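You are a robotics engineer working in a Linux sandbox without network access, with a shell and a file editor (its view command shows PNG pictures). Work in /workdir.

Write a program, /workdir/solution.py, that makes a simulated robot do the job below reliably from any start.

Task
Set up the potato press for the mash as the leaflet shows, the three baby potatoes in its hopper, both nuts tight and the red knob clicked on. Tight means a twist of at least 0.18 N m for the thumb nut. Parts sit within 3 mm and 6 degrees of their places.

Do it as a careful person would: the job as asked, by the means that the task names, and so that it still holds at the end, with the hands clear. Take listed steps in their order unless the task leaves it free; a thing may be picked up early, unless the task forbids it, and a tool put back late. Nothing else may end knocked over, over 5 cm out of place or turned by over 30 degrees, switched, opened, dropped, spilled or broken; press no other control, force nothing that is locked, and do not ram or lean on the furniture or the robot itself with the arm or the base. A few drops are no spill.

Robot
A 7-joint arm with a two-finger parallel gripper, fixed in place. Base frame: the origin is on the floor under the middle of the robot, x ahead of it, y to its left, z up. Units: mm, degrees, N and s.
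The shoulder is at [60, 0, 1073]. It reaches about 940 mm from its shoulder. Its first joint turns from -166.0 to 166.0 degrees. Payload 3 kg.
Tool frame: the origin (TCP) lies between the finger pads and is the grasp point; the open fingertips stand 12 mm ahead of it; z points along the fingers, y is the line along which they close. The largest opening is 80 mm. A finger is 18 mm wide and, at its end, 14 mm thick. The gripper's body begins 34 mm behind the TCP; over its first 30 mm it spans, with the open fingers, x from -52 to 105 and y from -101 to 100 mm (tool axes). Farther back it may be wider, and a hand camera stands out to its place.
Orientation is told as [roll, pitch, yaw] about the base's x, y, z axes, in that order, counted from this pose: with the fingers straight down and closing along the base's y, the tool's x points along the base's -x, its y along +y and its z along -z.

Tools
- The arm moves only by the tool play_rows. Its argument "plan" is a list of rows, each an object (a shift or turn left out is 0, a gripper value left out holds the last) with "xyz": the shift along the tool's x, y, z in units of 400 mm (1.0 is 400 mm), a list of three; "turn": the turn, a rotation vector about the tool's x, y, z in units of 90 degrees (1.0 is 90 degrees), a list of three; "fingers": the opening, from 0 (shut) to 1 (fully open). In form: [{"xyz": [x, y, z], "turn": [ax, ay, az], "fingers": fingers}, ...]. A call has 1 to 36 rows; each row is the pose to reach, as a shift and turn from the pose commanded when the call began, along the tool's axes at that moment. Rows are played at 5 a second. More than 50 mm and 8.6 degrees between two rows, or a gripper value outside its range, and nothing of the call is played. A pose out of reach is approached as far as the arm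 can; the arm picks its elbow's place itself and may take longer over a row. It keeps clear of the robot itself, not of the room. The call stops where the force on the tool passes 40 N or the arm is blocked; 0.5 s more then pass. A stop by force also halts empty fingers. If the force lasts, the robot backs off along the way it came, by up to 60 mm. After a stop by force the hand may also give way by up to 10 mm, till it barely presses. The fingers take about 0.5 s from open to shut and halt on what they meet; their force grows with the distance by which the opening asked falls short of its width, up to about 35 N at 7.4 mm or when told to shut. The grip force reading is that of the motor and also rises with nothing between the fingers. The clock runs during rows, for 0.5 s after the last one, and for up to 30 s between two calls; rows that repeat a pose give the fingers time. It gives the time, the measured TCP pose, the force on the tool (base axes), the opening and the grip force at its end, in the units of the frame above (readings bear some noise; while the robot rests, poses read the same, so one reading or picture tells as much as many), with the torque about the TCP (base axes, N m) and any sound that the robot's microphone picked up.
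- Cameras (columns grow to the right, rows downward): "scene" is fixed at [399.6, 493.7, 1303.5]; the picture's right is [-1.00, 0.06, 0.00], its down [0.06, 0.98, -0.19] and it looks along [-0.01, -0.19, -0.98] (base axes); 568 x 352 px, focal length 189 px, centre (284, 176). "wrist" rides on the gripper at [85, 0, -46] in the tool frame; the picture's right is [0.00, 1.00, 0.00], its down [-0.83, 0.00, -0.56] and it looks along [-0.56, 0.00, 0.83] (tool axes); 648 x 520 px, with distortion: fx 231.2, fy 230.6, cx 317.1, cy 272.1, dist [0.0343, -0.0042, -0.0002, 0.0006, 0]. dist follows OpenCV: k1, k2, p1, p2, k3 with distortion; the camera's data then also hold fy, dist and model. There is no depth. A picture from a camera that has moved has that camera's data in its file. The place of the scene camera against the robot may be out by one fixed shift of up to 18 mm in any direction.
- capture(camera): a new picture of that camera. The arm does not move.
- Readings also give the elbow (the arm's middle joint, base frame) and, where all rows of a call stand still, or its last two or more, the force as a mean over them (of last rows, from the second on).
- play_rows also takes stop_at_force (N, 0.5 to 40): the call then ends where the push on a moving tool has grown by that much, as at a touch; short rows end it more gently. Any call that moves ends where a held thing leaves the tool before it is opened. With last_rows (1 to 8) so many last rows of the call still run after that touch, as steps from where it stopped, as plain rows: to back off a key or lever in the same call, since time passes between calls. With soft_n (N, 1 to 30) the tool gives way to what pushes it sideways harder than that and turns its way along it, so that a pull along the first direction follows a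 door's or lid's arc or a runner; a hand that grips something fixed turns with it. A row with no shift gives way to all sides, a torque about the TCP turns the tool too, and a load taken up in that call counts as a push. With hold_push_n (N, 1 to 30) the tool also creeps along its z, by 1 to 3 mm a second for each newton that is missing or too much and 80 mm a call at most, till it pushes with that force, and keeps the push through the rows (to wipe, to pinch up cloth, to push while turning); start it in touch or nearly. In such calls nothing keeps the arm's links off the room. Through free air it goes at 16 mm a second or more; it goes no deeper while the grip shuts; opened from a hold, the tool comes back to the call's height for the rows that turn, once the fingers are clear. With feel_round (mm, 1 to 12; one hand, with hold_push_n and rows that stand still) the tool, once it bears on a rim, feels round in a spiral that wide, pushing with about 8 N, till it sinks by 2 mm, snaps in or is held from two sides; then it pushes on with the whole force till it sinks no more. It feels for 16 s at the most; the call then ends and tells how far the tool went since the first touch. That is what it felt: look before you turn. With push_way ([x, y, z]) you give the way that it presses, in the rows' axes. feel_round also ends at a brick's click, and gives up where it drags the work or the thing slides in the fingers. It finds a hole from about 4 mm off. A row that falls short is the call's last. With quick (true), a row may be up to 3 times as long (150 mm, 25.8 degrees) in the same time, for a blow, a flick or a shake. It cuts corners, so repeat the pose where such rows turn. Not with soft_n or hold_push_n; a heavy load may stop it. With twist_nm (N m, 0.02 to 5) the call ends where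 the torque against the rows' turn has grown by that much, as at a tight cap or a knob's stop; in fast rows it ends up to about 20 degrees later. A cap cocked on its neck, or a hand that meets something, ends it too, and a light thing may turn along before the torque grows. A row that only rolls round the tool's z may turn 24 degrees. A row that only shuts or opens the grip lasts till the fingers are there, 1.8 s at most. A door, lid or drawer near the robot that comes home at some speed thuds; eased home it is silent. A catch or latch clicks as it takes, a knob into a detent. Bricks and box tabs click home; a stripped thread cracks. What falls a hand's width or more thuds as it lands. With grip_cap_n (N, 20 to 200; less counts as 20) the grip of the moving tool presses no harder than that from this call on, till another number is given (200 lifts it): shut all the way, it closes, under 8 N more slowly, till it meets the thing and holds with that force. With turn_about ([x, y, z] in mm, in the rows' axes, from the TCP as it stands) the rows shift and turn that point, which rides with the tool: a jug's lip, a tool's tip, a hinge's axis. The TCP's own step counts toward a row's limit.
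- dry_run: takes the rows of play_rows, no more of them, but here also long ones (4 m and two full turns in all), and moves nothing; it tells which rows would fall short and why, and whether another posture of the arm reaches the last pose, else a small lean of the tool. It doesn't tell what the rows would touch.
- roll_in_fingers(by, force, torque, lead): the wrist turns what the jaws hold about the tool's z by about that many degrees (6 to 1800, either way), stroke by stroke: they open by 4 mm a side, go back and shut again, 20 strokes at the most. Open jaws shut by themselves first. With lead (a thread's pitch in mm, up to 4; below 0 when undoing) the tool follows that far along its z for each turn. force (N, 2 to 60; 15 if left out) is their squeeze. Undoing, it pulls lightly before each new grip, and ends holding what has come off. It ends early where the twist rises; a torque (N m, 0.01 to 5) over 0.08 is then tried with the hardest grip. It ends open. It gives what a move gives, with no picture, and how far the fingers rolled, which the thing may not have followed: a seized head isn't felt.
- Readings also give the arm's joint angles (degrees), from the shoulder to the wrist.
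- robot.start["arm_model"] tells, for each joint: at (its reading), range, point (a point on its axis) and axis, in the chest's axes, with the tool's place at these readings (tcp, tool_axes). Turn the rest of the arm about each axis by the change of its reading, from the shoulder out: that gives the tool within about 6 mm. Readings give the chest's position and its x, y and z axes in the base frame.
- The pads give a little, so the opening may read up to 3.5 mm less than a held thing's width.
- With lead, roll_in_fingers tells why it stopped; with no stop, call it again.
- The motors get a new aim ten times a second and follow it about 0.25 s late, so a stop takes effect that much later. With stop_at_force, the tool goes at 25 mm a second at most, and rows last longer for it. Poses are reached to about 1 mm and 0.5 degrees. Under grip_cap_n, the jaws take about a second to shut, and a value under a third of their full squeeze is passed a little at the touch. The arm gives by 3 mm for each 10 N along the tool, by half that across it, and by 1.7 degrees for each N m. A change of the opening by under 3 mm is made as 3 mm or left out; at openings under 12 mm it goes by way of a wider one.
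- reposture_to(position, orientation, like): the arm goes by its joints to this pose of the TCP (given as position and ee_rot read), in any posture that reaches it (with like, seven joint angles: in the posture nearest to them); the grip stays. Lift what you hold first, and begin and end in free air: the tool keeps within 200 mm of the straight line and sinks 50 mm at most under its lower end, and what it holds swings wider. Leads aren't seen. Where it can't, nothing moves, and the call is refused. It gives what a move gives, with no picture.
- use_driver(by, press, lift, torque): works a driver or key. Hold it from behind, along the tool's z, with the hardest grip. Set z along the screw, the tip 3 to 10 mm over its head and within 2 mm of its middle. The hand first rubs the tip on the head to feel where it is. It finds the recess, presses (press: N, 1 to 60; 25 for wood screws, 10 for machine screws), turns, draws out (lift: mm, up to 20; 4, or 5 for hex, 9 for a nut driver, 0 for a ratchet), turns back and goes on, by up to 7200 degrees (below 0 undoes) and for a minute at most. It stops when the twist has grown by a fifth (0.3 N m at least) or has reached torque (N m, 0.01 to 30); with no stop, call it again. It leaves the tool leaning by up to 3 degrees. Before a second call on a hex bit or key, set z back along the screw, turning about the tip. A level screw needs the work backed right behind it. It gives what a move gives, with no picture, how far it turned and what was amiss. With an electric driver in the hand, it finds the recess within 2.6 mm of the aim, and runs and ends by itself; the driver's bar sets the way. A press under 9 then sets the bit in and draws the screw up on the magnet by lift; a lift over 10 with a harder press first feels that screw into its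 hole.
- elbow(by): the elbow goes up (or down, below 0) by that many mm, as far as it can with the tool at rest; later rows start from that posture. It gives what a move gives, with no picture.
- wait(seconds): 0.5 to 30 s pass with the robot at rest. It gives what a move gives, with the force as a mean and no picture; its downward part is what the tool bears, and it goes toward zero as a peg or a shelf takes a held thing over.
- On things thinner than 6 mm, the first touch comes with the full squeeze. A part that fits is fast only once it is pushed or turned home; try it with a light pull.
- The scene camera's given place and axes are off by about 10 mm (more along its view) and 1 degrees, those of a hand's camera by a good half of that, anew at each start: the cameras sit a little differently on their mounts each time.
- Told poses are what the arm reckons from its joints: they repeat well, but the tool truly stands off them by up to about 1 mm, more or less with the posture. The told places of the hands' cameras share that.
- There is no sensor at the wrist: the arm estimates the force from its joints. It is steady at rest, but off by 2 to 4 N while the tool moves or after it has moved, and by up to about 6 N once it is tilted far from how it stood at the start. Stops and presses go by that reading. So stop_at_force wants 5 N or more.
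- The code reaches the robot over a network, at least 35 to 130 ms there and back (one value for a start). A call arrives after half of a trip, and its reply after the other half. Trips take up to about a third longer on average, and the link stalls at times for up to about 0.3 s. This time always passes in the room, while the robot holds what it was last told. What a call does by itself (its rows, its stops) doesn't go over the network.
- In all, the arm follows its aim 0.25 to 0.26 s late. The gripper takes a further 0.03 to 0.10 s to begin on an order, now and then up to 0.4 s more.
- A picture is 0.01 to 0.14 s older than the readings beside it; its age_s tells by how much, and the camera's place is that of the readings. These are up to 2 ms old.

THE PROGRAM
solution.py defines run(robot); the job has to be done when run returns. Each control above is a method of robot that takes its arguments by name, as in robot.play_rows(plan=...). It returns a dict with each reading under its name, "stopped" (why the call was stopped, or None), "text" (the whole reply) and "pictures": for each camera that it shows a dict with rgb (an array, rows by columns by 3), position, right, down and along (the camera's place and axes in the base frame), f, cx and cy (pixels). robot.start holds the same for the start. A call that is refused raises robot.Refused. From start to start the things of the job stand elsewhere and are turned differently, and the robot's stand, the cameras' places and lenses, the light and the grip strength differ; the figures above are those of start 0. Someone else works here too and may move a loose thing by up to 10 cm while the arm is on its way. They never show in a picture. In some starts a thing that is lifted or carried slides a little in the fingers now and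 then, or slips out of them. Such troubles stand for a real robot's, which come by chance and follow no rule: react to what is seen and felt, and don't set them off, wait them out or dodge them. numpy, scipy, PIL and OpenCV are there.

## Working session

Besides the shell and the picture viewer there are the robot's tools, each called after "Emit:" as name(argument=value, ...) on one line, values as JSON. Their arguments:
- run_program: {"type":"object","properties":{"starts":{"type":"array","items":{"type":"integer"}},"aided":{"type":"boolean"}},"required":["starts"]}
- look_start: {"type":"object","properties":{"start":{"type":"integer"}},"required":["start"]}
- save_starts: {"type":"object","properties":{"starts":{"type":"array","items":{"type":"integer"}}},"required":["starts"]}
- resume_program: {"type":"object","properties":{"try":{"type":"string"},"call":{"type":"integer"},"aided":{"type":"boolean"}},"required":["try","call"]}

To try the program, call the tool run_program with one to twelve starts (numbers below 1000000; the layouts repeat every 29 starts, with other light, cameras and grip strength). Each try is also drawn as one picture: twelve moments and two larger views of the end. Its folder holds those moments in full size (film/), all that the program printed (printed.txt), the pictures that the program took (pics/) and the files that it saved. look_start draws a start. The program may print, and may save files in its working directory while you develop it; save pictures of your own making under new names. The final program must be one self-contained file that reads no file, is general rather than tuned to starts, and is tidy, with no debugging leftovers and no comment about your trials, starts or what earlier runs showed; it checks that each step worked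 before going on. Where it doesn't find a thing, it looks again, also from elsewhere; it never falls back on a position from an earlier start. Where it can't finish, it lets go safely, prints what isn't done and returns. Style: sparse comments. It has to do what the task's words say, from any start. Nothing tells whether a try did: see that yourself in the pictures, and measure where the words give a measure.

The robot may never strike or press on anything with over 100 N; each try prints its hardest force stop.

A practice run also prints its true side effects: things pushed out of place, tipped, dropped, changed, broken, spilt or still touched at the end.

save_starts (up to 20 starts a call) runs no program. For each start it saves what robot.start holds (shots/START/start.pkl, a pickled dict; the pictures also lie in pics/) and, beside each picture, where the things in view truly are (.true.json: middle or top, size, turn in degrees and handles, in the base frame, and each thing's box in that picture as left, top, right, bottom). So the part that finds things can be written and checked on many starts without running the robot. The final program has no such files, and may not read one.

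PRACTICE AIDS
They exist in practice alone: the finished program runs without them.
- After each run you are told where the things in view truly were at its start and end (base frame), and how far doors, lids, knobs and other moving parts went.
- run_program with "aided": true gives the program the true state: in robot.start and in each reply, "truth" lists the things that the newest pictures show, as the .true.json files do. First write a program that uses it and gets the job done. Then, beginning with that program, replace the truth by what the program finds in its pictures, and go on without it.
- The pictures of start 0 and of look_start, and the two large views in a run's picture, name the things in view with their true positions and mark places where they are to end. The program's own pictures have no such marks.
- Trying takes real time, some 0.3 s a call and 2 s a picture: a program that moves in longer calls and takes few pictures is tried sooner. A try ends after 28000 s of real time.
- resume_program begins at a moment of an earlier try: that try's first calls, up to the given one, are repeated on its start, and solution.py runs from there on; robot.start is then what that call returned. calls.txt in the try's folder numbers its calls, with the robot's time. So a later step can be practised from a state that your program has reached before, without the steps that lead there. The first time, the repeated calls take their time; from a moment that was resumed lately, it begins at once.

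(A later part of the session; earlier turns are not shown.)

```bash
cd /workdir && cat src/p_job.py
```

```text
# ---------------------------------------------------------------- looking, taking and putting down

TIPS = (0, 10, 20, 35, 50, 70, 95, 105)


class Mishap(Exception):
    """Something went wrong that another attempt may put right."""


def looking_at(target, distance, yaw, tilt=0.0):
    """The tool pose whose camera looks at a point from that distance."""
    R = pointing(yaw, tilt)
    return Pose(target - R @ (np.array([85, 0, -46]) + distance * np.array([-0.562, 0, 0.827])), R)


def way_out(tool):
    """The steepest direction in which the open fingers slide off a part."""
    return unit(Z - tool.R[2, 1] * tool.R[:, 1])


def fit_in_hand(shape, held, view, others):
    slack = [0.5, 0.4, 0.5, 0.7, 0.7, 0.5]
    pose = refine(shape, view.tool @ held, [view], slack, others, (5, 3, 2), view.tool.R, pivot=held.inverse().t)
    return view.tool.inverse() @ pose


class Bench:
    """The arm, and what is known of the things on the table."""

    def __init__(self, robot):
        self.robot, self.arm = robot, Arm(robot)
        self.mount, self.wood, self.board, self.stand = Pose(), USUAL_WOOD, None, None
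        self.things, self.phantoms, self.overview = [], [], []
        self.load = self.held = self.seen_held = None

    @property
    def outward(self):
        return heading(self.board.R[:, 1])

    def look(self):
        picture = self.robot.capture(camera='wrist')['pictures']['wrist']
        return View(picture, self.arm.pose, self.arm.opening, self.mount, self.wood)

    def relief(self, without=None, extra=()):
        return Relief(self.board, [t for t in self.things if t is not without and t is not self.load] + list(extra))

    def others(self, thing):
        return [(t.shape, t.pose) for t in self.things
                if t is not thing and np.linalg.norm((t.pose.t - thing.pose.t)[:2]) < 200]

    def move(self, goal, **options):
        """Go to a pose, and go on if the load is reported lost while it is still felt."""
        for _ in range(4):
            if self.arm.move(goal, **options):
                return
            if not (self.holding() and 'left the tool' in (self.arm.reply['stopped'] or '')):
                break
            note('false alarm', self.arm.opening, self.arm.reply['grip_force'])
        raise Mishap(self.arm.reply['stopped'] or 'a pose was out of reach')

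    def travel(self, goal, opening=None):
        """Go to a pose over the top of all that is in the way."""
        relief, start = self.relief(), self.arm.pose
        load = self.held(self.load.shape.cloud) if self.load else np.zeros((0, 3))
        height = max(start.t[2], goal.t[2])
        for _ in range(4):
            up, over = (within_reach(Pose([*p.t[:2], height], p.R)) for p in (start, goal))
            rise = relief.rise(Postures(glide(up, over, 15, 5)), max(self.arm.opening, opening or 0), load).max()
            if rise < -10:
                break
            height += rise + 16
        if height > start.t[2] + 2:
            self.move(up, settle=0)
        if self.arm.elbow_astray:
            self.move(within_reach(up.shifted(25 * Z)), settle=0)
            self.arm.raise_elbow()
            note('elbow', self.arm.reply['joint angles'])
        if height > goal.t[2] + 2:
            self.move(over, opening=opening, settle=0)
            opening = None
        self.move(goal, opening=opening)

    def look_at(self, target, distance, yaw, tilt=0.0):
        self.travel(within_reach(looking_at(target, distance, self.outward + yaw, tilt)), 80)
        return self.look()

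    def stand_hints(self):
        for name, picture in self.robot.start['pictures'].items():
            yield green_patch(View(picture, self.arm.pose if name == 'wrist' else None))
        for azimuth in (90, 45, 0, -45):
            self.arm.move(Pose(turn(Z, azimuth) @ [450, 0, BOARD_LEVEL + 300], pointing(azimuth)))
            yield green_patch(self.look())

    def find_stand(self):
        shape = SHAPES['stand']
        for hint in (hint for hint in self.stand_hints() if hint is not None):
            azimuth = heading(hint - ARM_SHOULDER)
            self.arm.move(within_reach(looking_at(hint + 50 * Z, 330, azimuth)))
            frame = Pose([*hint[:2], BOARD_LEVEL])
            found = search(shape, [self.look()], frame, frame(np.mgrid[-30:31:60, -30:31:60, 0:1].reshape(3, -1).T))
            if found and found[0][0] > LEAST_MATCH['stand']:
                self.board = min(spun(shape, found[0][1]), key=lambda p: abs(wrap(heading(p.R[:, 1]) - azimuth)))
                self.stand = Thing('stand', self.board, True)
                self.things.append(self.stand)
                note('stand', found[0][0], self.board.t, self.outward)
                return
        raise Mishap('the stand is not to be seen')

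    def sweep(self, height=260, back=50):
        views = []
        for u in (370, 185, 0, -185, -370):
            self.travel(within_reach(Pose(self.board((u, -back, height)), pointing(self.outward))), 80)
            views.append(self.look())
        return views

    def survey(self):
        """Calibrate the hand camera, measure the stand and find the parts."""
        views = self.sweep()
        for yaw, tilt, target, distance in ((-70, 0, (0, 0, 60), 330), (0, -22, (0, 0, 130), 260), (0, 22, (0, -40, 60), 290),
                                            (80, 0, (0, -20, 60), 330), (170, 0, (0, -60, 60), 330), (170, 25, (0, -20, 60), 290)):
            self.arm.move(within_reach(looking_at(self.board(target), distance, self.outward + yaw, tilt)))
            views.append(self.look())
        self.mount = calibrate(views)
        for view in views:
            view.camera = view.told @ self.mount
        wood = self.board(np.mgrid[-400:400:20, -130:130:20, 0:1].reshape(3, -1).T)
        self.wood = np.median(np.vstack([sample(v.tones, v.project(wood[v.shows(wood, 6)])) for v in views[:5]]), axis=0)
        for view in views:
            view.wood = self.wood
        self.measure_stand(views, 30)
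        self.board = self.stand.pose
        note('stand', self.board.t, self.outward, match(self.stand.shape, self.board, views)[0] * 100, self.wood * 100, error(self, self.stand, views))
        self.take_stock(views[:5])

    def measure_stand(self, views, within):
        """Find the stand near where it is thought to be; what sits on it has gone along."""
        shape, steps, slack = self.stand.shape, np.arange(-within, within + 1, 3), [20, 20, 9, 0.01, 0.01, 9]
        score, pose = find_near(shape, self.stand.pose, views, np.eye(3), shape.middle, lattice(steps, steps, [0]),
                                lattice([0], [0], np.arange(-within, within + 1, 15) / 4), slack)
        if score < 0.6 * LEAST_MATCH['stand']:
            raise Mishap('the stand is not to be seen')
        change = refine(shape, pose, views, slack) @ self.stand.pose.inverse()
        for thing in self.things:
            if thing.seated:
                thing.pose = change @ thing.pose

    def stand_has_moved(self, views):
        return match(self.stand.shape, self.stand.pose, views, self.others(self.stand))[0] < 0.6 * LEAST_MATCH['stand']

    def missing(self, kind):
        return PARTS[kind] - sum(t.kind == kind for t in self.things)

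    def take_stock(self, views):
        """Forget the loose parts that are no longer where they were, and search for those that are missing."""
        self.overview = views
        for thing in [t for t in self.things if not t.seated]:
            near = nearest_views(views, thing.middle)
            thing.pose = settle(thing.shape, thing.pose, near, self.board, self.others(thing))
            if match(thing.shape, thing.pose, near, self.others(thing))[0] < 1.3 * LEAST_MATCH[thing.kind]:
                note('gone', thing.kind)
                self.things.remove(thing)
        spots = self.board(np.mgrid[-540:601:60, -125:236:60, 0:1].reshape(3, -1).T)
        for (find, margin), kind in itertools.product(((search, 1.3), (search_widely, 0.85)), PARTS):
            if self.missing(kind) > 0:
                for score, pose in find(SHAPES[kind], views, self.board, spots, [(t.shape, t.pose) for t in self.things]):
                    thing = Thing(kind, pose)
                    if score > margin * LEAST_MATCH[kind] and self.missing(kind) and self.plausible(thing):
                        self.things.append(thing)
                        note('found', kind, round(score * 100), self.board.local(thing.middle), angle(pose.axis, Z), error(self, thing, views))
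        self.phantoms = [t for t in self.phantoms if not self.missing(t.kind)]

    def plausible(self, thing):
        return (all(overlap(thing, t) < 0.3 for t in self.things)
                and all(t.kind != thing.kind or thing.shape.apart(t.pose, thing.pose) > 6 for t in self.phantoms))

    def take(self, thing, tool):
        """Look at a part from close by, grasp it and lift it."""
        grasp, back, planned = thing.pose.inverse() @ tool, way_out(tool), thing.middle
        self.travel(tool.shifted(65 * back), thing.hold.width + 2 * thing.hold.play)
        view, others = self.look(), self.others(thing)
        views = [view] + (nearest_views(self.overview, planned) if thing.tilt > 1 else [])
        thing.pose = settle(thing.shape, thing.pose, views, self.board, others, (6, 4, 3, 2))
        score = match(thing.shape, thing.pose, [view], others)[0]
        note('relook', round(score * 100), thing.middle - planned, error(self, thing, [view]))
        if score < 0.7 * LEAST_MATCH[thing.kind]:
            self.things.remove(thing)
            self.phantoms.append(thing)
            raise Mishap(f'the {thing.kind} is not there')
        if np.linalg.norm(thing.middle - planned) > 5:
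            raise Mishap(f'the {thing.kind} has moved')
        tool = thing.pose @ grasp
        self.move(tool.shifted(25 * back), settle=0)
        self.arm.move(tool, stop_at_force=10)
        if np.linalg.norm(self.arm.pose.t - tool.t) > 3:
            thing.blocked += (tool,)
            raise Mishap(f'the hand met something on its way to the {thing.kind}')
        if thing.kind == 'potato':
            self.close_softly()
        else:
            self.arm.fingers(0)
        note('closed', self.arm.opening, self.arm.reply['grip_force'], tool.local(self.arm.pose.t))
        if self.arm.opening < 1.5 or abs(self.arm.opening - thing.hold.width) > (8 if thing.kind == 'potato' else 5):
            raise Mishap(f'the fingers missed the {thing.kind}')
        tool = self.arm.pose
        thing.pose = thing.pose.shifted(tool.R[:, 1] * -tool.local(thing.pose(grasp.t))[1])
        if thing.kind != 'potato':
            view, slack = self.look(), [2, 2, 0.15, 0.3, 0.3, 0.01 if thing.shape.round else 3]
            thing.pose = refine(thing.shape, thing.pose, [view], slack, others, (8, 5, 3, 2))
            note('gripped', round(100 * match(thing.shape, thing.pose, [view], others)[0]), error(self, thing, [view]))
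            if match(thing.shape, thing.pose, [view], others)[0] < 0.4 * LEAST_MATCH[thing.kind]:
                raise Mishap(f'the {thing.kind} is not held as planned')
            self.seen_held = fit_in_hand(thing.shape, tool.inverse() @ thing.pose, view, others)
        self.load, self.held = thing, tool.inverse() @ thing.pose
        self.move(tool.shifted(50 * Z), step=20)

    def close_softly(self):
        """Close in on soft food a little at a time; the jaws only make such small changes by way of a wider opening."""
        for opening in np.arange(36, 25, -0.55):
            self.arm.fingers(opening)
            self.arm.read(self.robot.wait(seconds=0.5))
            if self.arm.reply['grip_force'] > 1.8:
                return
            self.arm.fingers(opening + 4)
        raise Mishap('the fingers missed the potato')

    def check_load(self):
        """Look at the load, follow it if it has slid in the fingers, and return by how much it has."""
        self.check_grip()
        if self.load.kind == 'potato':
            return 0.0
        view, thing = self.look(), self.load
        thing.pose = view.tool @ self.held
        shape, others, least = thing.shape, self.others(thing), LEAST_MATCH[thing.kind]
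        now = fit_in_hand(shape, self.seen_held, view, others)
        score = match(shape, view.tool @ now, [view], others)[0]
        by_the_wall = abs(self.held(shape.middle)[1]) > 20
        turns = lattice([-3, 0, 3] if by_the_wall else [0], np.arange(-18, 19, 3),
                        np.arange(-9, 10, 3) if by_the_wall and not shape.round else [0])
        note('in hand', round(score * 100), end=' ')
        for sideways in (0, 9):
            shifts = lattice(np.arange(-sideways, sideways + 1, 1.5), [0], np.arange(-6, 13, 1.0))
            slack = [0.5 + sideways / 6, 0.7, 2, 2, 4, 3 if by_the_wall else 0.7]
            better, pose = find_near(shape, view.tool @ self.seen_held, [view], view.tool.R, self.held.inverse().t, shifts, turns,
                                     slack, others)
            note(round(better * 100), end=' ')
            if better > max(1.2 * score + 0.03, 0.5 * least):
                score, now = better, view.tool.inverse() @ pose
                note('SLID', end=' ')
        note(now(shape.middle) - self.seen_held(shape.middle), turn_vector(now.R @ self.seen_held.R.T), self.arm.opening, end=' ')
        if score < 0.25 * least:
            raise Mishap(f'the {thing.kind} is askew in the fingers')
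        slide = shape.apart(now, self.seen_held)
        self.held, self.seen_held = now @ self.seen_held.inverse() @ self.held, now
        thing.pose = view.tool @ self.held
        note(error(self, thing, [view], view.tool.R))
        return slide

    def lower(self, place, feeling=False):
        """Bring the load down to a place; False if it catches on the way."""
        goal = place @ self.held.inverse()
        for attempt in range(3 if feeling else 2):
            if attempt == 2:
                self.feel_round()
                goal = Pose([*self.arm.pose.t[:2], min(goal.t[2], self.arm.pose.t[2])], goal.R)
            self.arm.move(goal, stop_at_force=8, step=4)
            note('down', self.arm.pose.t[2] - goal.t[2], (self.arm.reply['stopped'] or '')[:40], self.arm.reply.get('heard', ''))
            self.check_grip()
            if self.arm.pose.t[2] - goal.t[2] < 2:
                return True
        return False

    def feel_round(self):
        start = self.arm.pose
        self.arm.read(self.robot.play_rows(plan=[{}] * 5, hold_push_n=6, feel_round=4, push_way=(-Z @ start.R).tolist()))
        note('felt', self.arm.pose.t - start.t, (self.arm.reply['stopped'] or '')[:70])

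    def holding(self):
        return self.load is not None and self.arm.opening > max(self.load.hold.width - 9, 1.5) and self.arm.reply['grip_force'] > 0.7

    def check_grip(self):
        if not self.holding():
            raise Mishap(f'the {self.load.kind} has slipped out')

    def release(self):
        thing, tool = self.load, self.arm.pose
        thing.pose = tool @ self.held
        self.arm.fingers(self.arm.opening + 8)
        if self.arm.reply.get('heard'): note('released', self.arm.reply['heard'])
        self.load = None
        self.move(tool.shifted(60 * way_out(tool)), step=20)

    def finished(self, steps):
        return [Thing(step.kind, self.stand.pose @ Pose(step.seat), True) for step in steps]

    def free_places(self, thing):
        """Places on the board at which a thing stands clear of all others and can be taken from above."""
        relief, shape = self.relief(thing, self.finished(STEPS)), thing.shape
        spots = self.board(np.mgrid[-380:381:20, -120:121:20, 0:1].reshape(3, -1).T)
        gaps = cKDTree(np.vstack([t.pose(t.shape.points) for t in self.things if t is not thing])[:, :2]).query(spots[:, :2])[0]
        u, v, _ = abs(self.board.local(spots)).T
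        room = np.minimum(gaps - 15, np.minimum(BOARD_HALF[0] - u, BOARD_HALF[1] - v) - 8) - shape.radius
        held = Pose(thing.hold.at + thing.hold.above * Z, pointing(0)).inverse()
        rated = []
        for k in np.flatnonzero(room > min(room.max() - 3, 0)):
            places = [Pose(spots[k], self.board.R @ turn(Z, spin)) for spin in range(0, 360, 30)]
            way = np.linalg.norm(spots[k] - thing.pose.t)
            rated.append((put_choice(thing, held, places, thing.hold.give, relief).cost - min(room[k], 50) / 80 + way / 2000, places))
        return [place for _, places in sorted(rated, key=lambda entry: entry[0])[:6] for place in places]

    def rest_choice(self, thing, held, places, tip, relief):
        """The best way to set a thing down, tipped by so many degrees to spare the hand that much lean."""
        turns = [turn(np.cross(p.R @ held.R[2], -Z), tip) @ p.R for p in places]
        places = [Pose(resting(self.board, thing.shape, R, p.t[None])[0], R) for p, R in zip(places, turns)]
        return put_choice(thing, held, places, 4 + tip / 20, relief)

    def set_down(self, places):
        """Put the load down at one of these places, as nearly upright as the hand can."""
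        thing, relief = self.load, self.relief()
        choices = (self.rest_choice(thing, self.held, places, tip, relief) for tip in TIPS)
        choice = next((choice for choice in choices if choice.cost < np.inf), None)
        if not choice:
            raise Mishap(f'there is no way to set the {thing.kind} down')
        place = choice.tool @ self.held
        note('parking', thing.kind, self.board.local(place.t), angle(place.axis, Z), 'lean', angle(choice.tool.axis, -Z))
        self.travel(choice.tool.shifted(20 * Z))
        with contextlib.suppress(Mishap):
            self.check_load()
        self.check_grip()
        self.lower(place)
        self.release()
        if angle(place.axis, Z) > 1:
            self.take_stock(self.sweep())
        else:
            thing.pose = settle(thing.shape, place, [self.look()], self.board, self.others(thing), (8, 6, 4, 3, 2))

    def park(self, thing):
        """Move a part to a free place on the board; one that has fallen over is turned towards upright."""
        places, relief = self.free_places(thing), self.relief(thing)
        either_way = [thing.pose] + [thing.pose @ thing.shape.flip] * (thing.shape.reversible and thing.tilt > 45)
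        for tip, pose in itertools.product([tip for tip in TIPS if tip <= max(thing.tilt - 20, 0)], either_way):
            thing.pose = pose
            pick = plan_transfer(thing, pick_choices(thing, relief), lambda held: self.rest_choice(thing, held, places[:24], tip, relief))
            if pick.tool:
                self.take(thing, pick.tool)
                return self.set_down(places)
        raise Mishap(f'there is no way to move the {thing.kind}')

    def free_hand(self):
        """Get the hand empty and clear, whatever it was doing."""
        if self.holding() and not self.load.seated:
            self.arm.move(self.arm.pose.shifted(40 * Z), step=10)
            with contextlib.suppress(Mishap):
                return self.set_down(self.free_places(self.load))
            if self.holding():
                self.arm.move(Pose([*self.arm.pose.t[:2], self.board.t[2]], self.arm.pose.R), stop_at_force=6, step=4)
        self.load = None
        self.arm.fingers(min(self.arm.opening + 10, 80))
        self.arm.move(self.arm.pose.shifted(50 * way_out(self.arm.pose)), step=10)
```

```bash
cd /workdir && cat src/q_job.py
```

```text
# ---------------------------------------------------------------- the job

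class Job(Bench):
    def seated(self, kind):
        return [t for t in self.things if t.kind == kind and t.seated]

    @property
    def rod_top(self):
        plunger = self.seated('plunger')[0]
        return plunger.pose(Z * plunger.shape.height)

    def places(self, step):
        """The poses at which the step's part may be let go."""
        seat = self.stand.pose @ Pose(step.seat)
        if step.kind == 'potato':
            ring = [seat @ Pose(R=turn(Z, a)) @ Pose(23 * Y) for a in range(0, 360, 10)]
            gaps = np.array([min([np.linalg.norm((t.pose.t - p.t)[:2]) for t in self.seated('potato')], default=0) for p in ring])
            return [q for p, gap in zip(ring, gaps) if gap >= min(gaps.max() - 1.5, 42) for q in spun(SHAPES['potato'], p)]
        if step.kind == 'knob':
            seat.t = self.rod_top + Z
        return spun(SHAPES[step.kind], seat.shifted(Z * (12 if step.kind == 'nut' else 0.4)))

    def in_the_way(self, thing):
        """Whether the growing press would put a loose part out of the hand's reach before its turn has come."""
        if thing.seated or np.linalg.norm(self.stand.pose.local(thing.middle)[:2]) > 170:
            return False
        before = STEPS[:max(k for k, step in enumerate(STEPS) if step.kind == thing.kind)]
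        still_loose = [t for t in self.things if t is not thing and all(step.kind != t.kind for step in before)]
        picks = pick_choices(thing, Relief(self.board, still_loose + self.finished(before)))
        return not picks or picks[0].cost > 1.2

    def clear_the_way(self):
        for attempt in range(4):
            try:
                for thing in list(filter(self.in_the_way, self.things)):
                    note('===== clear', thing.kind)
                    self.park(thing)
                return
            except Mishap as mishap:
                self.recover(mishap, attempt)

    def fetch(self, step):
        """Take the step's part in a way that lets it be fitted; where there is none, stand it somewhere better first."""
        for _ in range(4):
            loose = [t for t in self.things if t.kind == step.kind and not t.seated]
            if not loose:
                raise Mishap(f'the {step.kind} is not to be seen')
            places, best, chosen = self.places(step), Choice(), None
            for thing in [t for t in loose if t.tilt < (30 if t.shape.radius > 25 else 6)]:
                relief = self.relief(thing)
                picks = [p for p in pick_choices(thing, relief) if step.kind != 'nut' or angle(p.tool.axis, -Z) < 1]
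                pick = plan_transfer(thing, picks, lambda held: put_choice(thing, held, places, step.fall, relief))
                if pick.cost < best.cost:
                    best, chosen = pick, thing
            if chosen:
                note('pick', self.board.local(chosen.middle), 'lean', angle(best.tool.axis, -Z), 'cost', best.cost)
                return self.take(chosen, best.tool)
            self.park(max(loose, key=lambda t: len(pick_choices(t, self.relief(t)))))
        raise Mishap(f'there is no way to take the {step.kind}')

    def hover(self, step):
        """Carry the load to just over its entry and return the place that it is to go down to."""
        for _ in range(3):
            choice = put_choice(self.load, self.held, self.places(step), step.fall, self.relief())
            if choice.cost == np.inf:
                raise Mishap(f'the {step.kind} is held the wrong way')
            place = choice.tool @ self.held
            if step.kind == 'nut':
                place.R = pointing(heading(place.t - ARM_SHOULDER) + TWIST_MIDDLE + 90) @ self.held.R
            over = place.shifted(Z * max(self.stand.pose.t[2] + step.entry + 8 - place.t[2], 8))
            if step.kind in ('bar', 'bush', 'knob'):
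                over.t = self.rod_top + 8 * Z
            self.travel(over @ self.held.inverse())
            if self.check_load() < 3:
                break
        self.move(over @ self.held.inverse())
        return over, place

    def insert(self, step):
        """Thread the load in and let go of it once it is seen to have come down straight."""
        for attempt in range(4):
            over, place = self.hover(step)
            if step.kind in ('bar', 'bush'):
                if not self.lower(over.shifted(-22 * Z), attempt > 0):
                    continue
                self.move(Pose([*place.t[:2], self.stand.pose.t[2] + POST_TOP + 3], place.R) @ self.held.inverse(), step=3)
            if self.lower(place, attempt > 0):
                if step.entry == HOPPER_TOP:
                    return self.release()
                self.check_load()
                if self.load.shape.apart(self.load.pose, place) < 6:
                    return self.release()
        raise Mishap(f'the {step.kind} does not go in')

    def check_seat(self, thing, seat):
        """Record a part as seated if it is seen at its seat, from one side or another."""
        shape, others, least = thing.shape, self.others(thing), LEAST_MATCH[thing.kind]
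        seat = min(spun(shape, seat), key=lambda p: np.linalg.norm(turn_vector(p.R @ thing.pose.R.T)))
        thing.pose, thing.seated, views = seat, True, []
        for yaw in (None, -60, 60):
            views.append(self.look() if yaw is None else self.look_at(seat(shape.middle), 260 - 0.6 * self.board.local(seat.t)[2], yaw))
            pose = refine(shape, seat, views, [1, 1, 0.5, 0.7, 0.7, 0.01 if shape.round else 1], others, (5, 3, 2, 2))
            score = match(shape, pose, views, others)[0] * (shape.apart(pose, seat) < 3.3)
            note('seat', round(score * 100), seat.local(pose(shape.middle)) - shape.middle, angle(pose.axis, Z), 'true', truly(self, thing, views, seat))
            if score > 0.8 * least:
                return
        tilts, steps = np.arange(-24, 25, 8), np.arange(-18, 19, 3)
        best, pose = find_near(shape, seat, views[1:], np.eye(3), shape.middle, lattice(steps, steps, np.arange(0, 25, 3)),
                               lattice(tilts, tilts, [0] if shape.round else tilts), [3] * 6, others)
        note('seat at best', round(best * 100), seat.local(pose(shape.middle)) - shape.middle, angle(pose.axis, Z))
        if score < 0.4 * least or (best > 1.3 * score and shape.apart(pose, seat) > 5):
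            thing.pose, thing.seated = pose, thing.kind in FASTENERS
            raise Mishap(f'the {thing.kind} does not sit')

    def measure_plunger(self, thing):
        """Find how the plunger has come to rest on the potatoes, for its rod has to go through what follows."""
        views = [self.look_at(self.stand.pose((0, 0, 195)), 150, yaw) for yaw in (-45, 45)]
        others = self.others(thing)
        score, thing.pose = find_near(thing.shape, thing.pose, views, np.eye(3), np.zeros(3), lattice([0], [0], np.arange(-6, 20, 2)),
                                      lattice(*[np.arange(-9, 10, 3)] * 2, [0]), [2, 2, 4, 3, 3, 0.01], others)
        note('plunger', round(100 * score), self.stand.pose.local(thing.pose((0, 0, 92))), angle(thing.pose.axis, Z), error(self, thing, views))
        if score < 0.7 * LEAST_MATCH['plunger']:
            raise Mishap('the plunger is not in the hopper')
        thing.seated = True

    def count_potatoes(self):
        """Find the potatoes that lie in the hopper."""
        self.travel(Pose(self.stand.pose((0, 70, 215)), pointing(self.outward)), 80)
        view, shape = self.look(), SHAPES['potato']
        walls = [(t.shape, t.pose) for t in self.seated('hopper')]
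        shifts = np.mgrid[-32:33:1.5, -32:33:1.5, 0:1].reshape(3, -1).T
        shifts = shifts[np.linalg.norm(shifts, axis=1) < 32]
        poses = [self.stand.pose @ Pose((0, 0, 87), turn(Z, yaw)) for yaw in range(0, 180, 30)]
        scores = np.array([match(shape, pose, [view], shifts=shifts) for pose in poses])
        self.things = [t for t in self.things if t not in self.seated('potato')]
        for _ in range(PARTS['potato']):
            k, n = np.unravel_index(scores.argmax(), scores.shape)
            pose = refine(shape, poses[k].shifted(shifts[n]), [view], [3, 3, 0.5, 0.1, 0.1, 20], walls)
            score = match(shape, pose, [view], walls)[0]
            note('potato in hopper', round(score * 100), self.stand.pose.local(pose(shape.middle)), error(self, Thing('potato', pose), [view]))
            if score < 0.6 * LEAST_MATCH['potato']:
                break
            self.things.append(Thing('potato', pose, True))
            scores[:, np.linalg.norm(shifts - shifts[n], axis=1) < 22] = 0
        return len(self.seated('potato'))

    def verify(self, step, thing):
        """Look whether the step's part is in its place."""
        if step.kind == 'potato':
            thing.seated = True
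            if self.count_potatoes() < step.number:
                raise Mishap('the potato is not in the hopper')
        elif step.kind == 'plunger':
            self.measure_plunger(thing)
        else:
            self.check_seat(thing, thing.pose if step.kind == 'knob' else self.stand.pose @ Pose(step.seat))
        if step.kind == 'bowl' and self.stand_has_moved([self.look_at(self.stand.middle, 260, 0)]):
            thing.seated = False
            raise Mishap('the stand has moved')

    def fell_into_place(self, step):
        """Whether a part that is nowhere on the table has dropped into its seat."""
        if self.missing(step.kind) < 1 or step.kind in FASTENERS:
            return False
        thing = Thing(step.kind, self.stand.pose @ Pose(step.seat))
        self.things.append(thing)
        with contextlib.suppress(Mishap):
            self.verify(step, thing)
            return True
        self.things = [t for t in self.things if t is not thing]
        return False

    def load_height(self):
        return self.stand.pose.local((self.arm.pose @ self.held).t)[2]

    def roll(self, degrees, step, **options):
        count = int(np.ceil(abs(degrees) / step))
        plan = [{'turn': [0, 0, degrees * (k + 1) / count / 90]} for k in range(count)]
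        self.arm.read(self.robot.play_rows(plan=plan, **options))
        return self.arm.reply['moment'][2]

    def start_nut(self):
        """Set the nut on the tip of its post and turn it till the thread holds it."""
        self.arm.move(self.arm.pose.shifted(Z * (POST_TOP - 7 - self.load_height())), stop_at_force=5, step=1)
        note('nut touch', self.load_height(), self.arm.force)
        self.feel_round()
        note('nut felt', self.load_height())
        for _ in range(2):
            self.roll(100, 12, hold_push_n=4)
        note('nut turned', self.load_height(), self.arm.opening)
        start = self.arm.pose
        self.arm.move(start.shifted(5 * Z), stop_at_force=6, step=0.7)
        note('nut pulled', self.arm.pose.t - start.t, self.arm.force)
        self.check_grip()
        if self.arm.pose.t[2] - start.t[2] > 3.5:
            return False
        self.arm.move(start, step=1)
        return True

    def tighten(self):
        """Turn the nut on with the full grip; True once the wrist, whose readings scatter, has felt enough twist."""
        self.arm.move(Pose(self.arm.pose.t, pointing(heading(self.arm.pose.t - ARM_SHOULDER) + TWIST_MIDDLE + 50)))
        idle = np.mean([self.roll(2.5, 3) for _ in range(12)])
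        self.arm.fingers(0)
        self.check_grip()
        twists = [self.roll(2.5, 3) - idle for _ in range(6)]
        while len(twists) < 30 and np.mean(twists[-6:]) < TIGHT + 0.12:
            twists.append(self.roll(2.5, 3) - idle)
        note('tighten', round(idle * 100), np.round(np.array(twists) * 100), self.arm.reply.get('heard', ''))
        return len(twists) < 30 or np.mean(twists[-16:]) > TIGHT + 0.05

    def fit_nut(self, step):
        self.hover(step)
        grip = self.held.inverse()
        if np.linalg.norm(grip.t[:2]) > 2.5 or grip.t[2] > self.load.shape.height + 7 or angle(grip.axis, -Z) > 4:
            raise Mishap('the nut has shifted in the fingers')
        if not self.start_nut():
            raise Mishap('the nut does not take the thread')
        self.load.pose, self.load.seated = self.stand.pose @ Pose(step.seat), True
        for turns in range(2, 18, 2):
            self.arm.read(self.robot.roll_in_fingers(by=720, force=15, torque=0.3, lead=PITCH))
            note('rolled', self.load_height(), self.arm.reply.get('fingers rolled'), self.arm.reply['stopped'], self.arm.reply.get('heard', ''))
            if self.arm.reply['stopped'] or turns >= 6:
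                if self.tighten():
                    return self.release()
                self.arm.fingers(self.load.hold.width + 12)
        raise Mishap('the nut does not get tight')

    def fit_knob(self, step):
        _, place = self.hover(step)
        self.arm.move(place.shifted(-20 * Z) @ self.held.inverse(), stop_at_force=5, step=1)
        touch = self.arm.pose
        note('knob touch', self.load_height())
        for force in (10, 15, 20, 25, 30, 40, 50):
            if force <= 30:
                self.arm.read(self.robot.play_rows(plan=[{}] * 8, hold_push_n=force, push_way=(-Z @ self.arm.pose.R).tolist()))
            else:
                self.arm.move(touch, step=5)
                self.arm.move(touch.shifted(-(4 + 0.3 * force) * Z), step=1 if force == 40 else 2.5)
            note('knob', force, self.load_height(), self.arm.reply.get('heard', ''), self.arm.opening, self.arm.force, self.arm.reply['stopped'])
            if 'snap' in self.arm.reply.get('heard', ''):
                self.load.seated = True
                return self.release()
        raise Mishap('the knob does not click')

    def recover(self, mishap, attempt=0):
        note('MISHAP', mishap, 'at', self.board.local(self.arm.pose.t), sounds(self.arm))
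        self.free_hand()
        views = self.sweep(*((260, 50), (230, 10), (290, 90))[attempt % 3])
        if self.stand_has_moved(views[1:4]):
            self.measure_stand(views[1:4], 105)
        self.take_stock(views)

    def carry_out(self, step):
        fit = {'nut': self.fit_nut, 'knob': self.fit_knob}.get(step.kind, self.insert)
        for attempt in range(8):
            note('=====', step.kind, 't', self.arm.reply['time_s'])
            try:
                if not self.fell_into_place(step):
                    self.fetch(step)
                    thing = self.load
                    fit(step)
                    self.verify(step, thing)
                return
            except Mishap as mishap:
                if step.kind in FASTENERS and len(self.seated(step.kind)) == step.number:
                    raise
                self.recover(mishap, attempt)
        raise Mishap(f'the {step.kind} could not be fitted')


def run(robot):
    job, left = Job(robot), list(STEPS)
    try:
        job.find_stand()
        job.survey()
        job.clear_the_way()
        while left:
            job.carry_out(left[0])
            left.pop(0)
    except (Mishap, robot.Refused) as trouble:
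        print(f'Stopped, as {trouble}. Not done:', ', '.join(step.kind for step in left))
        job.free_hand()
    job.arm.move(within_reach(job.arm.pose.shifted(60 * Z)))
```

```bash
cd /workdir && cat src/m_arm.py src/n_plan.py
```

```text
# ---------------------------------------------------------------- the arm

ARM_SHOULDER = np.array([60.0, 0.0, 1073.0])
UPPER_ARM, FOREARM, FOREARM_KINK, WRIST_TO_TCP, WRIST_OFFSET = 327.0, 393.0, 12.1, 207.0, 88.0
TWIST_MIDDLE, TWIST_RANGE, LONGEST_STRETCH = 45.0, 148.0, 713.0


def pointing(yaw, tilt=0.0):
    """Fingers down with the camera looking towards yaw; a positive tilt leans them to the camera's side."""
    return turn(Z, yaw) @ turn(Y, tilt) @ FINGERS_DOWN


class Postures:
    """How the arm stands, elbow up, at each of some tool poses."""

    def __init__(self, tools):
        self.t, self.R = np.array([p.t for p in tools]), np.array([p.R for p in tools])
        x, z = self.R[:, :, 0], self.R[:, :, 2]
        self.wrist = self.t - WRIST_TO_TCP * z
        for _ in range(4):
            self.stretch = np.linalg.norm(self.wrist - ARM_SHOULDER, axis=1)
            cosine = (self.stretch ** 2 + FOREARM ** 2 - UPPER_ARM ** 2) / (2 * self.stretch * FOREARM)
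            droop = np.arccos(np.clip(cosine, -1, 1))[:, None] + np.radians(FOREARM_KINK)
            line = unit(self.wrist - ARM_SHOULDER)
            left = unit(np.cross(Z, line))
            self.forearm = line * np.cos(droop) - np.cross(line, left) * np.sin(droop)
            bend = np.cross(self.forearm, z)
            inward = unit(np.cross(bend + 0.6 * left, z))
            self.wrist = self.t - WRIST_TO_TCP * z + WRIST_OFFSET * inward
        self.stretch = np.linalg.norm(self.wrist - ARM_SHOULDER, axis=1)
        self.hinge = np.cross(z, inward)
        self.twist = wrap(np.degrees(np.arctan2(-dot(self.hinge, x), dot(inward, x))) - TWIST_MIDDLE)
        self.lean = np.degrees(np.arccos(np.clip(-z[:, 2], -1, 1)))
        self.fine = ((self.stretch < LONGEST_STRETCH) & (self.stretch > 300) & (abs(self.twist) < TWIST_RANGE)
                     & (dot(bend, left) > -0.2) & (abs(self.hinge[:, 2]) < 0.6) & (self.lean < 68))
        self.strain = ((self.lean / 45) ** 2 + (self.twist / 300) ** 2 + (np.maximum(self.stretch - 680, 0) / 30) ** 2
                       + 2 * self.hinge[:, 2] ** 2)


def within_reach(tool):
    """The pose, drawn in towards the shoulder as far as needed."""
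    for _ in range(3):
        excess = Postures([tool]).stretch[0] - LONGEST_STRETCH
        if excess > 0:
            tool = tool.shifted(unit((ARM_SHOULDER - tool.t) * [1, 1, 0]) * excess)
    return tool


def glide(start, goal, step, step_turn):
    """Poses from start to goal, eased at both ends, turning the way that the last joint allows."""
    def attitude(pose):
        lean = swing(-Z, pose.axis)
        twist = heading(-(lean.T @ pose.R)[:, 0]) - heading(pose.t - ARM_SHOULDER)
        return np.r_[pose.t, turn_vector(lean), wrap(twist - TWIST_MIDDLE) + TWIST_MIDDLE + heading(pose.t - ARM_SHOULDER)]

    a, b = attitude(start), attitude(goal)
    change = b - a
    count = int(np.ceil(max(np.linalg.norm(change[:3]) / step, np.linalg.norm(change[3:]) / step_turn, 1)))
    shares = np.cumsum([0.5] + [1] * (count - 1) + [0.5]) / count if count > 1 else [1.0]
    rows = [a + change * s for s in shares]
    return [Pose(r[:3], turn(r[3:6], np.linalg.norm(r[3:6])) @ pointing(r[6])) for r in rows]


class Arm:
    def __init__(self, robot):
        self.robot, self.model = robot, robot.start['arm_model']
        self.read(robot.start)

    def read(self, reply):
        attitude = Rotation.from_euler('xyz', reply['ee_rot'], degrees=True).as_matrix()
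        self.pose, self.opening, self.reply = Pose(reply['position'], attitude @ FINGERS_DOWN), reply['opening'], reply
        self.force = np.array(reply.get('mean force', reply['wrist_force']), float)
        return not reply['stopped'] and not any('out of reach' in key for key in reply)

    def row(self, pose):
        return {'xyz': (self.pose.local(pose.t) / 400).tolist(), 'turn': (turn_vector(self.pose.R.T @ pose.R) / 90).tolist()}

    def move(self, goal, opening=None, step=40.0, settle=2, **options):
        """Go straight to a pose; False if the arm was stopped or fell short."""
        path = glide(self.pose, goal, step, 7.5) + [goal] * settle
        fingers = {} if opening is None else {'fingers': float(np.clip(opening / 80, 0, 1))}
        while path:
            near = itertools.takewhile(lambda p: np.linalg.norm(turn_vector(p.R @ self.pose.R.T)) < 170, path[:36])
            plan = [self.row(p) for p in near]
            plan[0].update(fingers)
            path, fingers = path[len(plan):], {}
            if not self.read(self.robot.play_rows(plan=plan, **options)):
                return False
        return True

    def tool_at(self, joints):
        pose = Pose(self.model['tcp'], np.transpose(self.model['tool_axes']))
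        for axis, point, change in list(zip(self.model['axis'], self.model['point'], np.subtract(joints, self.model['at'])))[::-1]:
            pose = pose.turned(turn(axis, change), np.array(point))
        return pose

    @property
    def elbow_astray(self):
        left = unit(np.cross(Z, Postures([self.pose]).wrist[0] - ARM_SHOULDER))
        return abs((self.reply['elbow'] - ARM_SHOULDER) @ left) > 25

    def raise_elbow(self):
        """Swing the elbow back over the line from shoulder to wrist, where the clearances count on it."""
        now = np.array(self.reply['joint angles'])
        goal = self.tool_at(now)

        def misses(joints):
            tool = self.tool_at(joints)
            return np.r_[tool.t - goal.t, 5 * turn_vector(tool.R @ goal.R.T), joints[2], 0.01 * (joints - now)]

        low, high = np.transpose(self.model['range'])
        like = least_squares(misses, np.clip(now, low + 1, high - 1), bounds=(low, high)).x
        with contextlib.suppress(self.robot.Refused):
            self.read(self.robot.reposture_to(position=self.reply['position'], orientation=self.reply['ee_rot'], like=like.tolist()))

    def fingers(self, opening, **options):
        return self.read(self.robot.play_rows(plan=[{'fingers': float(np.clip(opening / 80, 0, 1))}], **options))


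# ---------------------------------------------------------------- grasps and clearance

@dataclass(eq=False)
class Thing:
    kind: str
    pose: Pose
    seated: bool = False
    blocked: tuple = ()

    @property
    def shape(self):
        return SHAPES[self.kind]

    @property
    def hold(self):
        return HOLDS[self.kind]

    @property
    def tilt(self):
        return angle(self.pose.axis, Z)

    @property
    def middle(self):
        return self.pose(self.shape.middle)


@dataclass
class Hold:
    """Where a part is taken, in its own frame: the TCP stands `above` that point, and up to `give` more."""
    at: tuple
    width: float
    above: float = 0.0
    give: float = 4.0
    spins: tuple = tuple(range(0, 360, 10))
    slant: float = 0.0
    play: float = 9.0


PITCHES = [0] + [sign * pitch for pitch in (5, 10, 20, 28, 35, 42, 48, 55, 65, 75, 90, 105, 120, 135, 150) for sign in (-1, 1)]
HOLDS = {
    'bowl': Hold((0, 55.9, 41), 3.5, slant=-10),
    'spacer': Hold((0, 0, 48), 20.6, give=6),
    'cradle': Hold((0, 47.8, 5), 12, 8, spins=tuple(s + e for s in range(-40, 41, 10) for e in (0, 180))),
    'hopper': Hold((0, 45.3, 67), 2.5),
    'disc': Hold((0, 0, 19), 7, 6, 2),
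    'potato': Hold((0, 0, 14.5), 33, 2.5, 5, play=10),
    'plunger': Hold((0, 0, 74), 12),
    'bar': Hold((38, 0, 6), 17.6, 8, spins=(0, 180)),
    'bush': Hold((0, 0, 15), 30, 9, 2),
    'nut': Hold((0, 0, 9), 26.4, 7, 3, play=7),
    'knob': Hold((0, 0, 8), 41.5, 7, 5, play=7),
}


@functools.lru_cache(None)
def grasps(kind):
    """Tool poses in the part's frame, at all pitches at which the hand is clear of the part itself."""
    hold, found = HOLDS[kind], []
    boxes = hand_boxes(hold.width + 2 * hold.play)
    for side, pitch in itertools.product((0, 180), PITCHES):
        tool = Pose(hold.at, turn(X, hold.slant) @ pointing(side, pitch))
        inside = abs(tool.shifted(hold.above * Z).local(SHAPES[kind].points)[:, None] - boxes[:, 0]) < boxes[:, 1] + 2
        if not inside.all(2).any():
            found += [Pose(R=turn(Z, spin)) @ tool for spin in hold.spins]
    return found


@functools.lru_cache(None)
def hand_cloud(opening):
    clouds = []
    for index, (middle, half) in enumerate(hand_boxes(opening)):
        half = half + (index >= 4) * 2
        axes = [np.linspace(-h, h, int(np.ceil(2 * h / (4.5 if index < 2 else 6.5))) + 1) for h in half]
        grid = np.stack(np.meshgrid(*axes), -1).reshape(-1, 3)
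        clouds.append(middle + grid[(grid[:, 2] == half[2]) | (abs(grid[:, 0]) == half[0])])
    return np.vstack(clouds).astype(np.float32)


class Relief:
    """Heights of all that stands on the table, on a grid in the board's frame."""
    CELL, CORNER, SIZE = 2.0, np.array([-800.0, -500.0]), np.array([800, 500])
    LINK_RADIUS = 53.0

    def __init__(self, board, things):
        self.board = board
        u, v = self.CORNER[:, None, None] + (np.indices(self.SIZE) + 0.5) * self.CELL
        height = np.where((abs(u) < BOARD_HALF[0]) & (abs(v) < BOARD_HALF[1]), 0, -BOARD_THICK)
        # Keep out of the strip behind the board, where the leaflet and the kitchenware stand.
        height = np.where((u < 20) & (v > 160), np.minimum(1.8 * (v - 160), 280), height)
        height = np.where((u >= 20) & (v > np.clip(320 - 0.35 * u, 145, 200)), np.where(v > 260, 240, 105), height)
        height = height.astype(np.float32)
        for thing in things:
            points = board.local(thing.pose(thing.shape.cloud))
            np.maximum.at(height, self.cells(points), points[:, 2])
        self.grown = [cv2.dilate(height, cv2.getStructuringElement(cv2.MORPH_ELLIPSE, (size, size))) + 1.5 for size in (3, 7, 13)]
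        ball = self.LINK_RADIUS ** 2 - ((np.indices((13, 13)) - 6) ** 2).sum(0) * (5 * self.CELL) ** 2
        coarse = ndimage.grey_dilation(ndimage.maximum_filter(height, 5)[2::5, 2::5], footprint=ball > 0, structure=np.sqrt(abs(ball)))
        self.for_links = coarse.repeat(5, 0).repeat(5, 1)

    def cells(self, points):
        return tuple(np.moveaxis(np.clip((points[..., :2] - self.CORNER) / self.CELL, 0, self.SIZE - 1).astype(int), -1, 0))

    def rise(self, postures, opening, load=np.zeros((0, 3))):
        """How far each pose has to go up to be clear: just so, with a little room and with plenty."""
        cloud = np.vstack([hand_cloud(round(opening)), load], dtype=np.float32)
        R = (self.board.R.T @ postures.R).astype(np.float32)
        points = cloud @ R.swapaxes(1, 2) + self.board.local(postures.t)[:, None].astype(np.float32)
        links = self.board.local([postures.wrist + k * postures.hinge for k in (-15, 30, 75)]
                                 + [postures.wrist + 60 * postures.hinge - k * postures.forearm for k in (50, 100, 150)])
        arm = (self.for_links[self.cells(links)] - links[..., 2]).max(0)
        cells = self.cells(points)
        return np.array([np.maximum((heights[cells] - points[..., 2]).max(1), arm + spare)
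                         for heights, spare in zip(self.grown, (0, 7, 15))])

    def fit(self, postures, opening):
        """How far each pose has to go up, and a cost for how cramped it is then."""
        rise = np.maximum(self.rise(postures, opening), 0)
        return rise[0], [1.0, 0.5] @ np.minimum((rise[1:] - rise[0]) / 8, 1)


@dataclass
class Choice:
    cost: float = np.inf
    tool: Pose = None


def pick_choices(thing, relief):
    """The ways to take a thing where it is, best first."""
    hold = thing.hold
    tools = [(thing.pose @ tool).shifted(hold.above * Z) for tool in grasps(thing.kind)]
    tools = [tool for tool, fine in zip(tools, Postures(tools).fine) if fine]
    if not tools:
        return []
    postures = Postures(tools)
    rises, cramp = relief.fit(postures, hold.width + 2 * hold.play)
    cost = postures.strain + 0.05 * rises + cramp
    for blocked in thing.blocked:
        cost += 3 * (dot(postures.R[:, :, 1], blocked.R[:, 1]) ** 2 > 0.9)
    give = hold.give + 4 * (thing.tilt > 80)
    return [Choice(cost[k], tools[k].shifted(Z * rises[k])) for k in cost.argsort() if rises[k] <= give]


def put_choice(thing, held, places, fall, relief):
    """The best tool pose that brings a thing (at `held` in the tool frame) to one of the places, or up to `fall` above."""
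    tools = [place @ held.inverse() for place in places]
    rises, cramp = relief.fit(Postures(tools), thing.hold.width + 8)
    tools = [tool.shifted(Z * rise) for tool, rise in zip(tools, rises)]
    postures = Postures(tools)
    cost = np.where((rises <= fall) & postures.fine, postures.strain + rises / 50 + cramp, np.inf)
    return Choice(cost.min(), tools[cost.argmin()])


def plan_transfer(thing, picks, put):
    """The pick that is best together with what `put` makes of it."""
    best = Choice()
    for pick in picks:
        if pick.cost >= best.cost:
            break
        cost = pick.cost + put(pick.tool.inverse() @ thing.pose).cost
        if cost < best.cost:
            best = Choice(cost, pick.tool)
    return best


def spun(shape, pose, step=10):
    """The poses that look the same as this one."""
    return [pose @ Pose(R=turn(Z, spin)) for spin in range(0, 360, step if shape.round else 180)]


def overlap(a, b):
    """The share of one thing that lies within another."""
    gaps = cKDTree(b.pose(b.shape.cloud)).query(a.pose(a.shape.cloud), distance_upper_bound=4)[0]
    return np.isfinite(gaps).mean()
```

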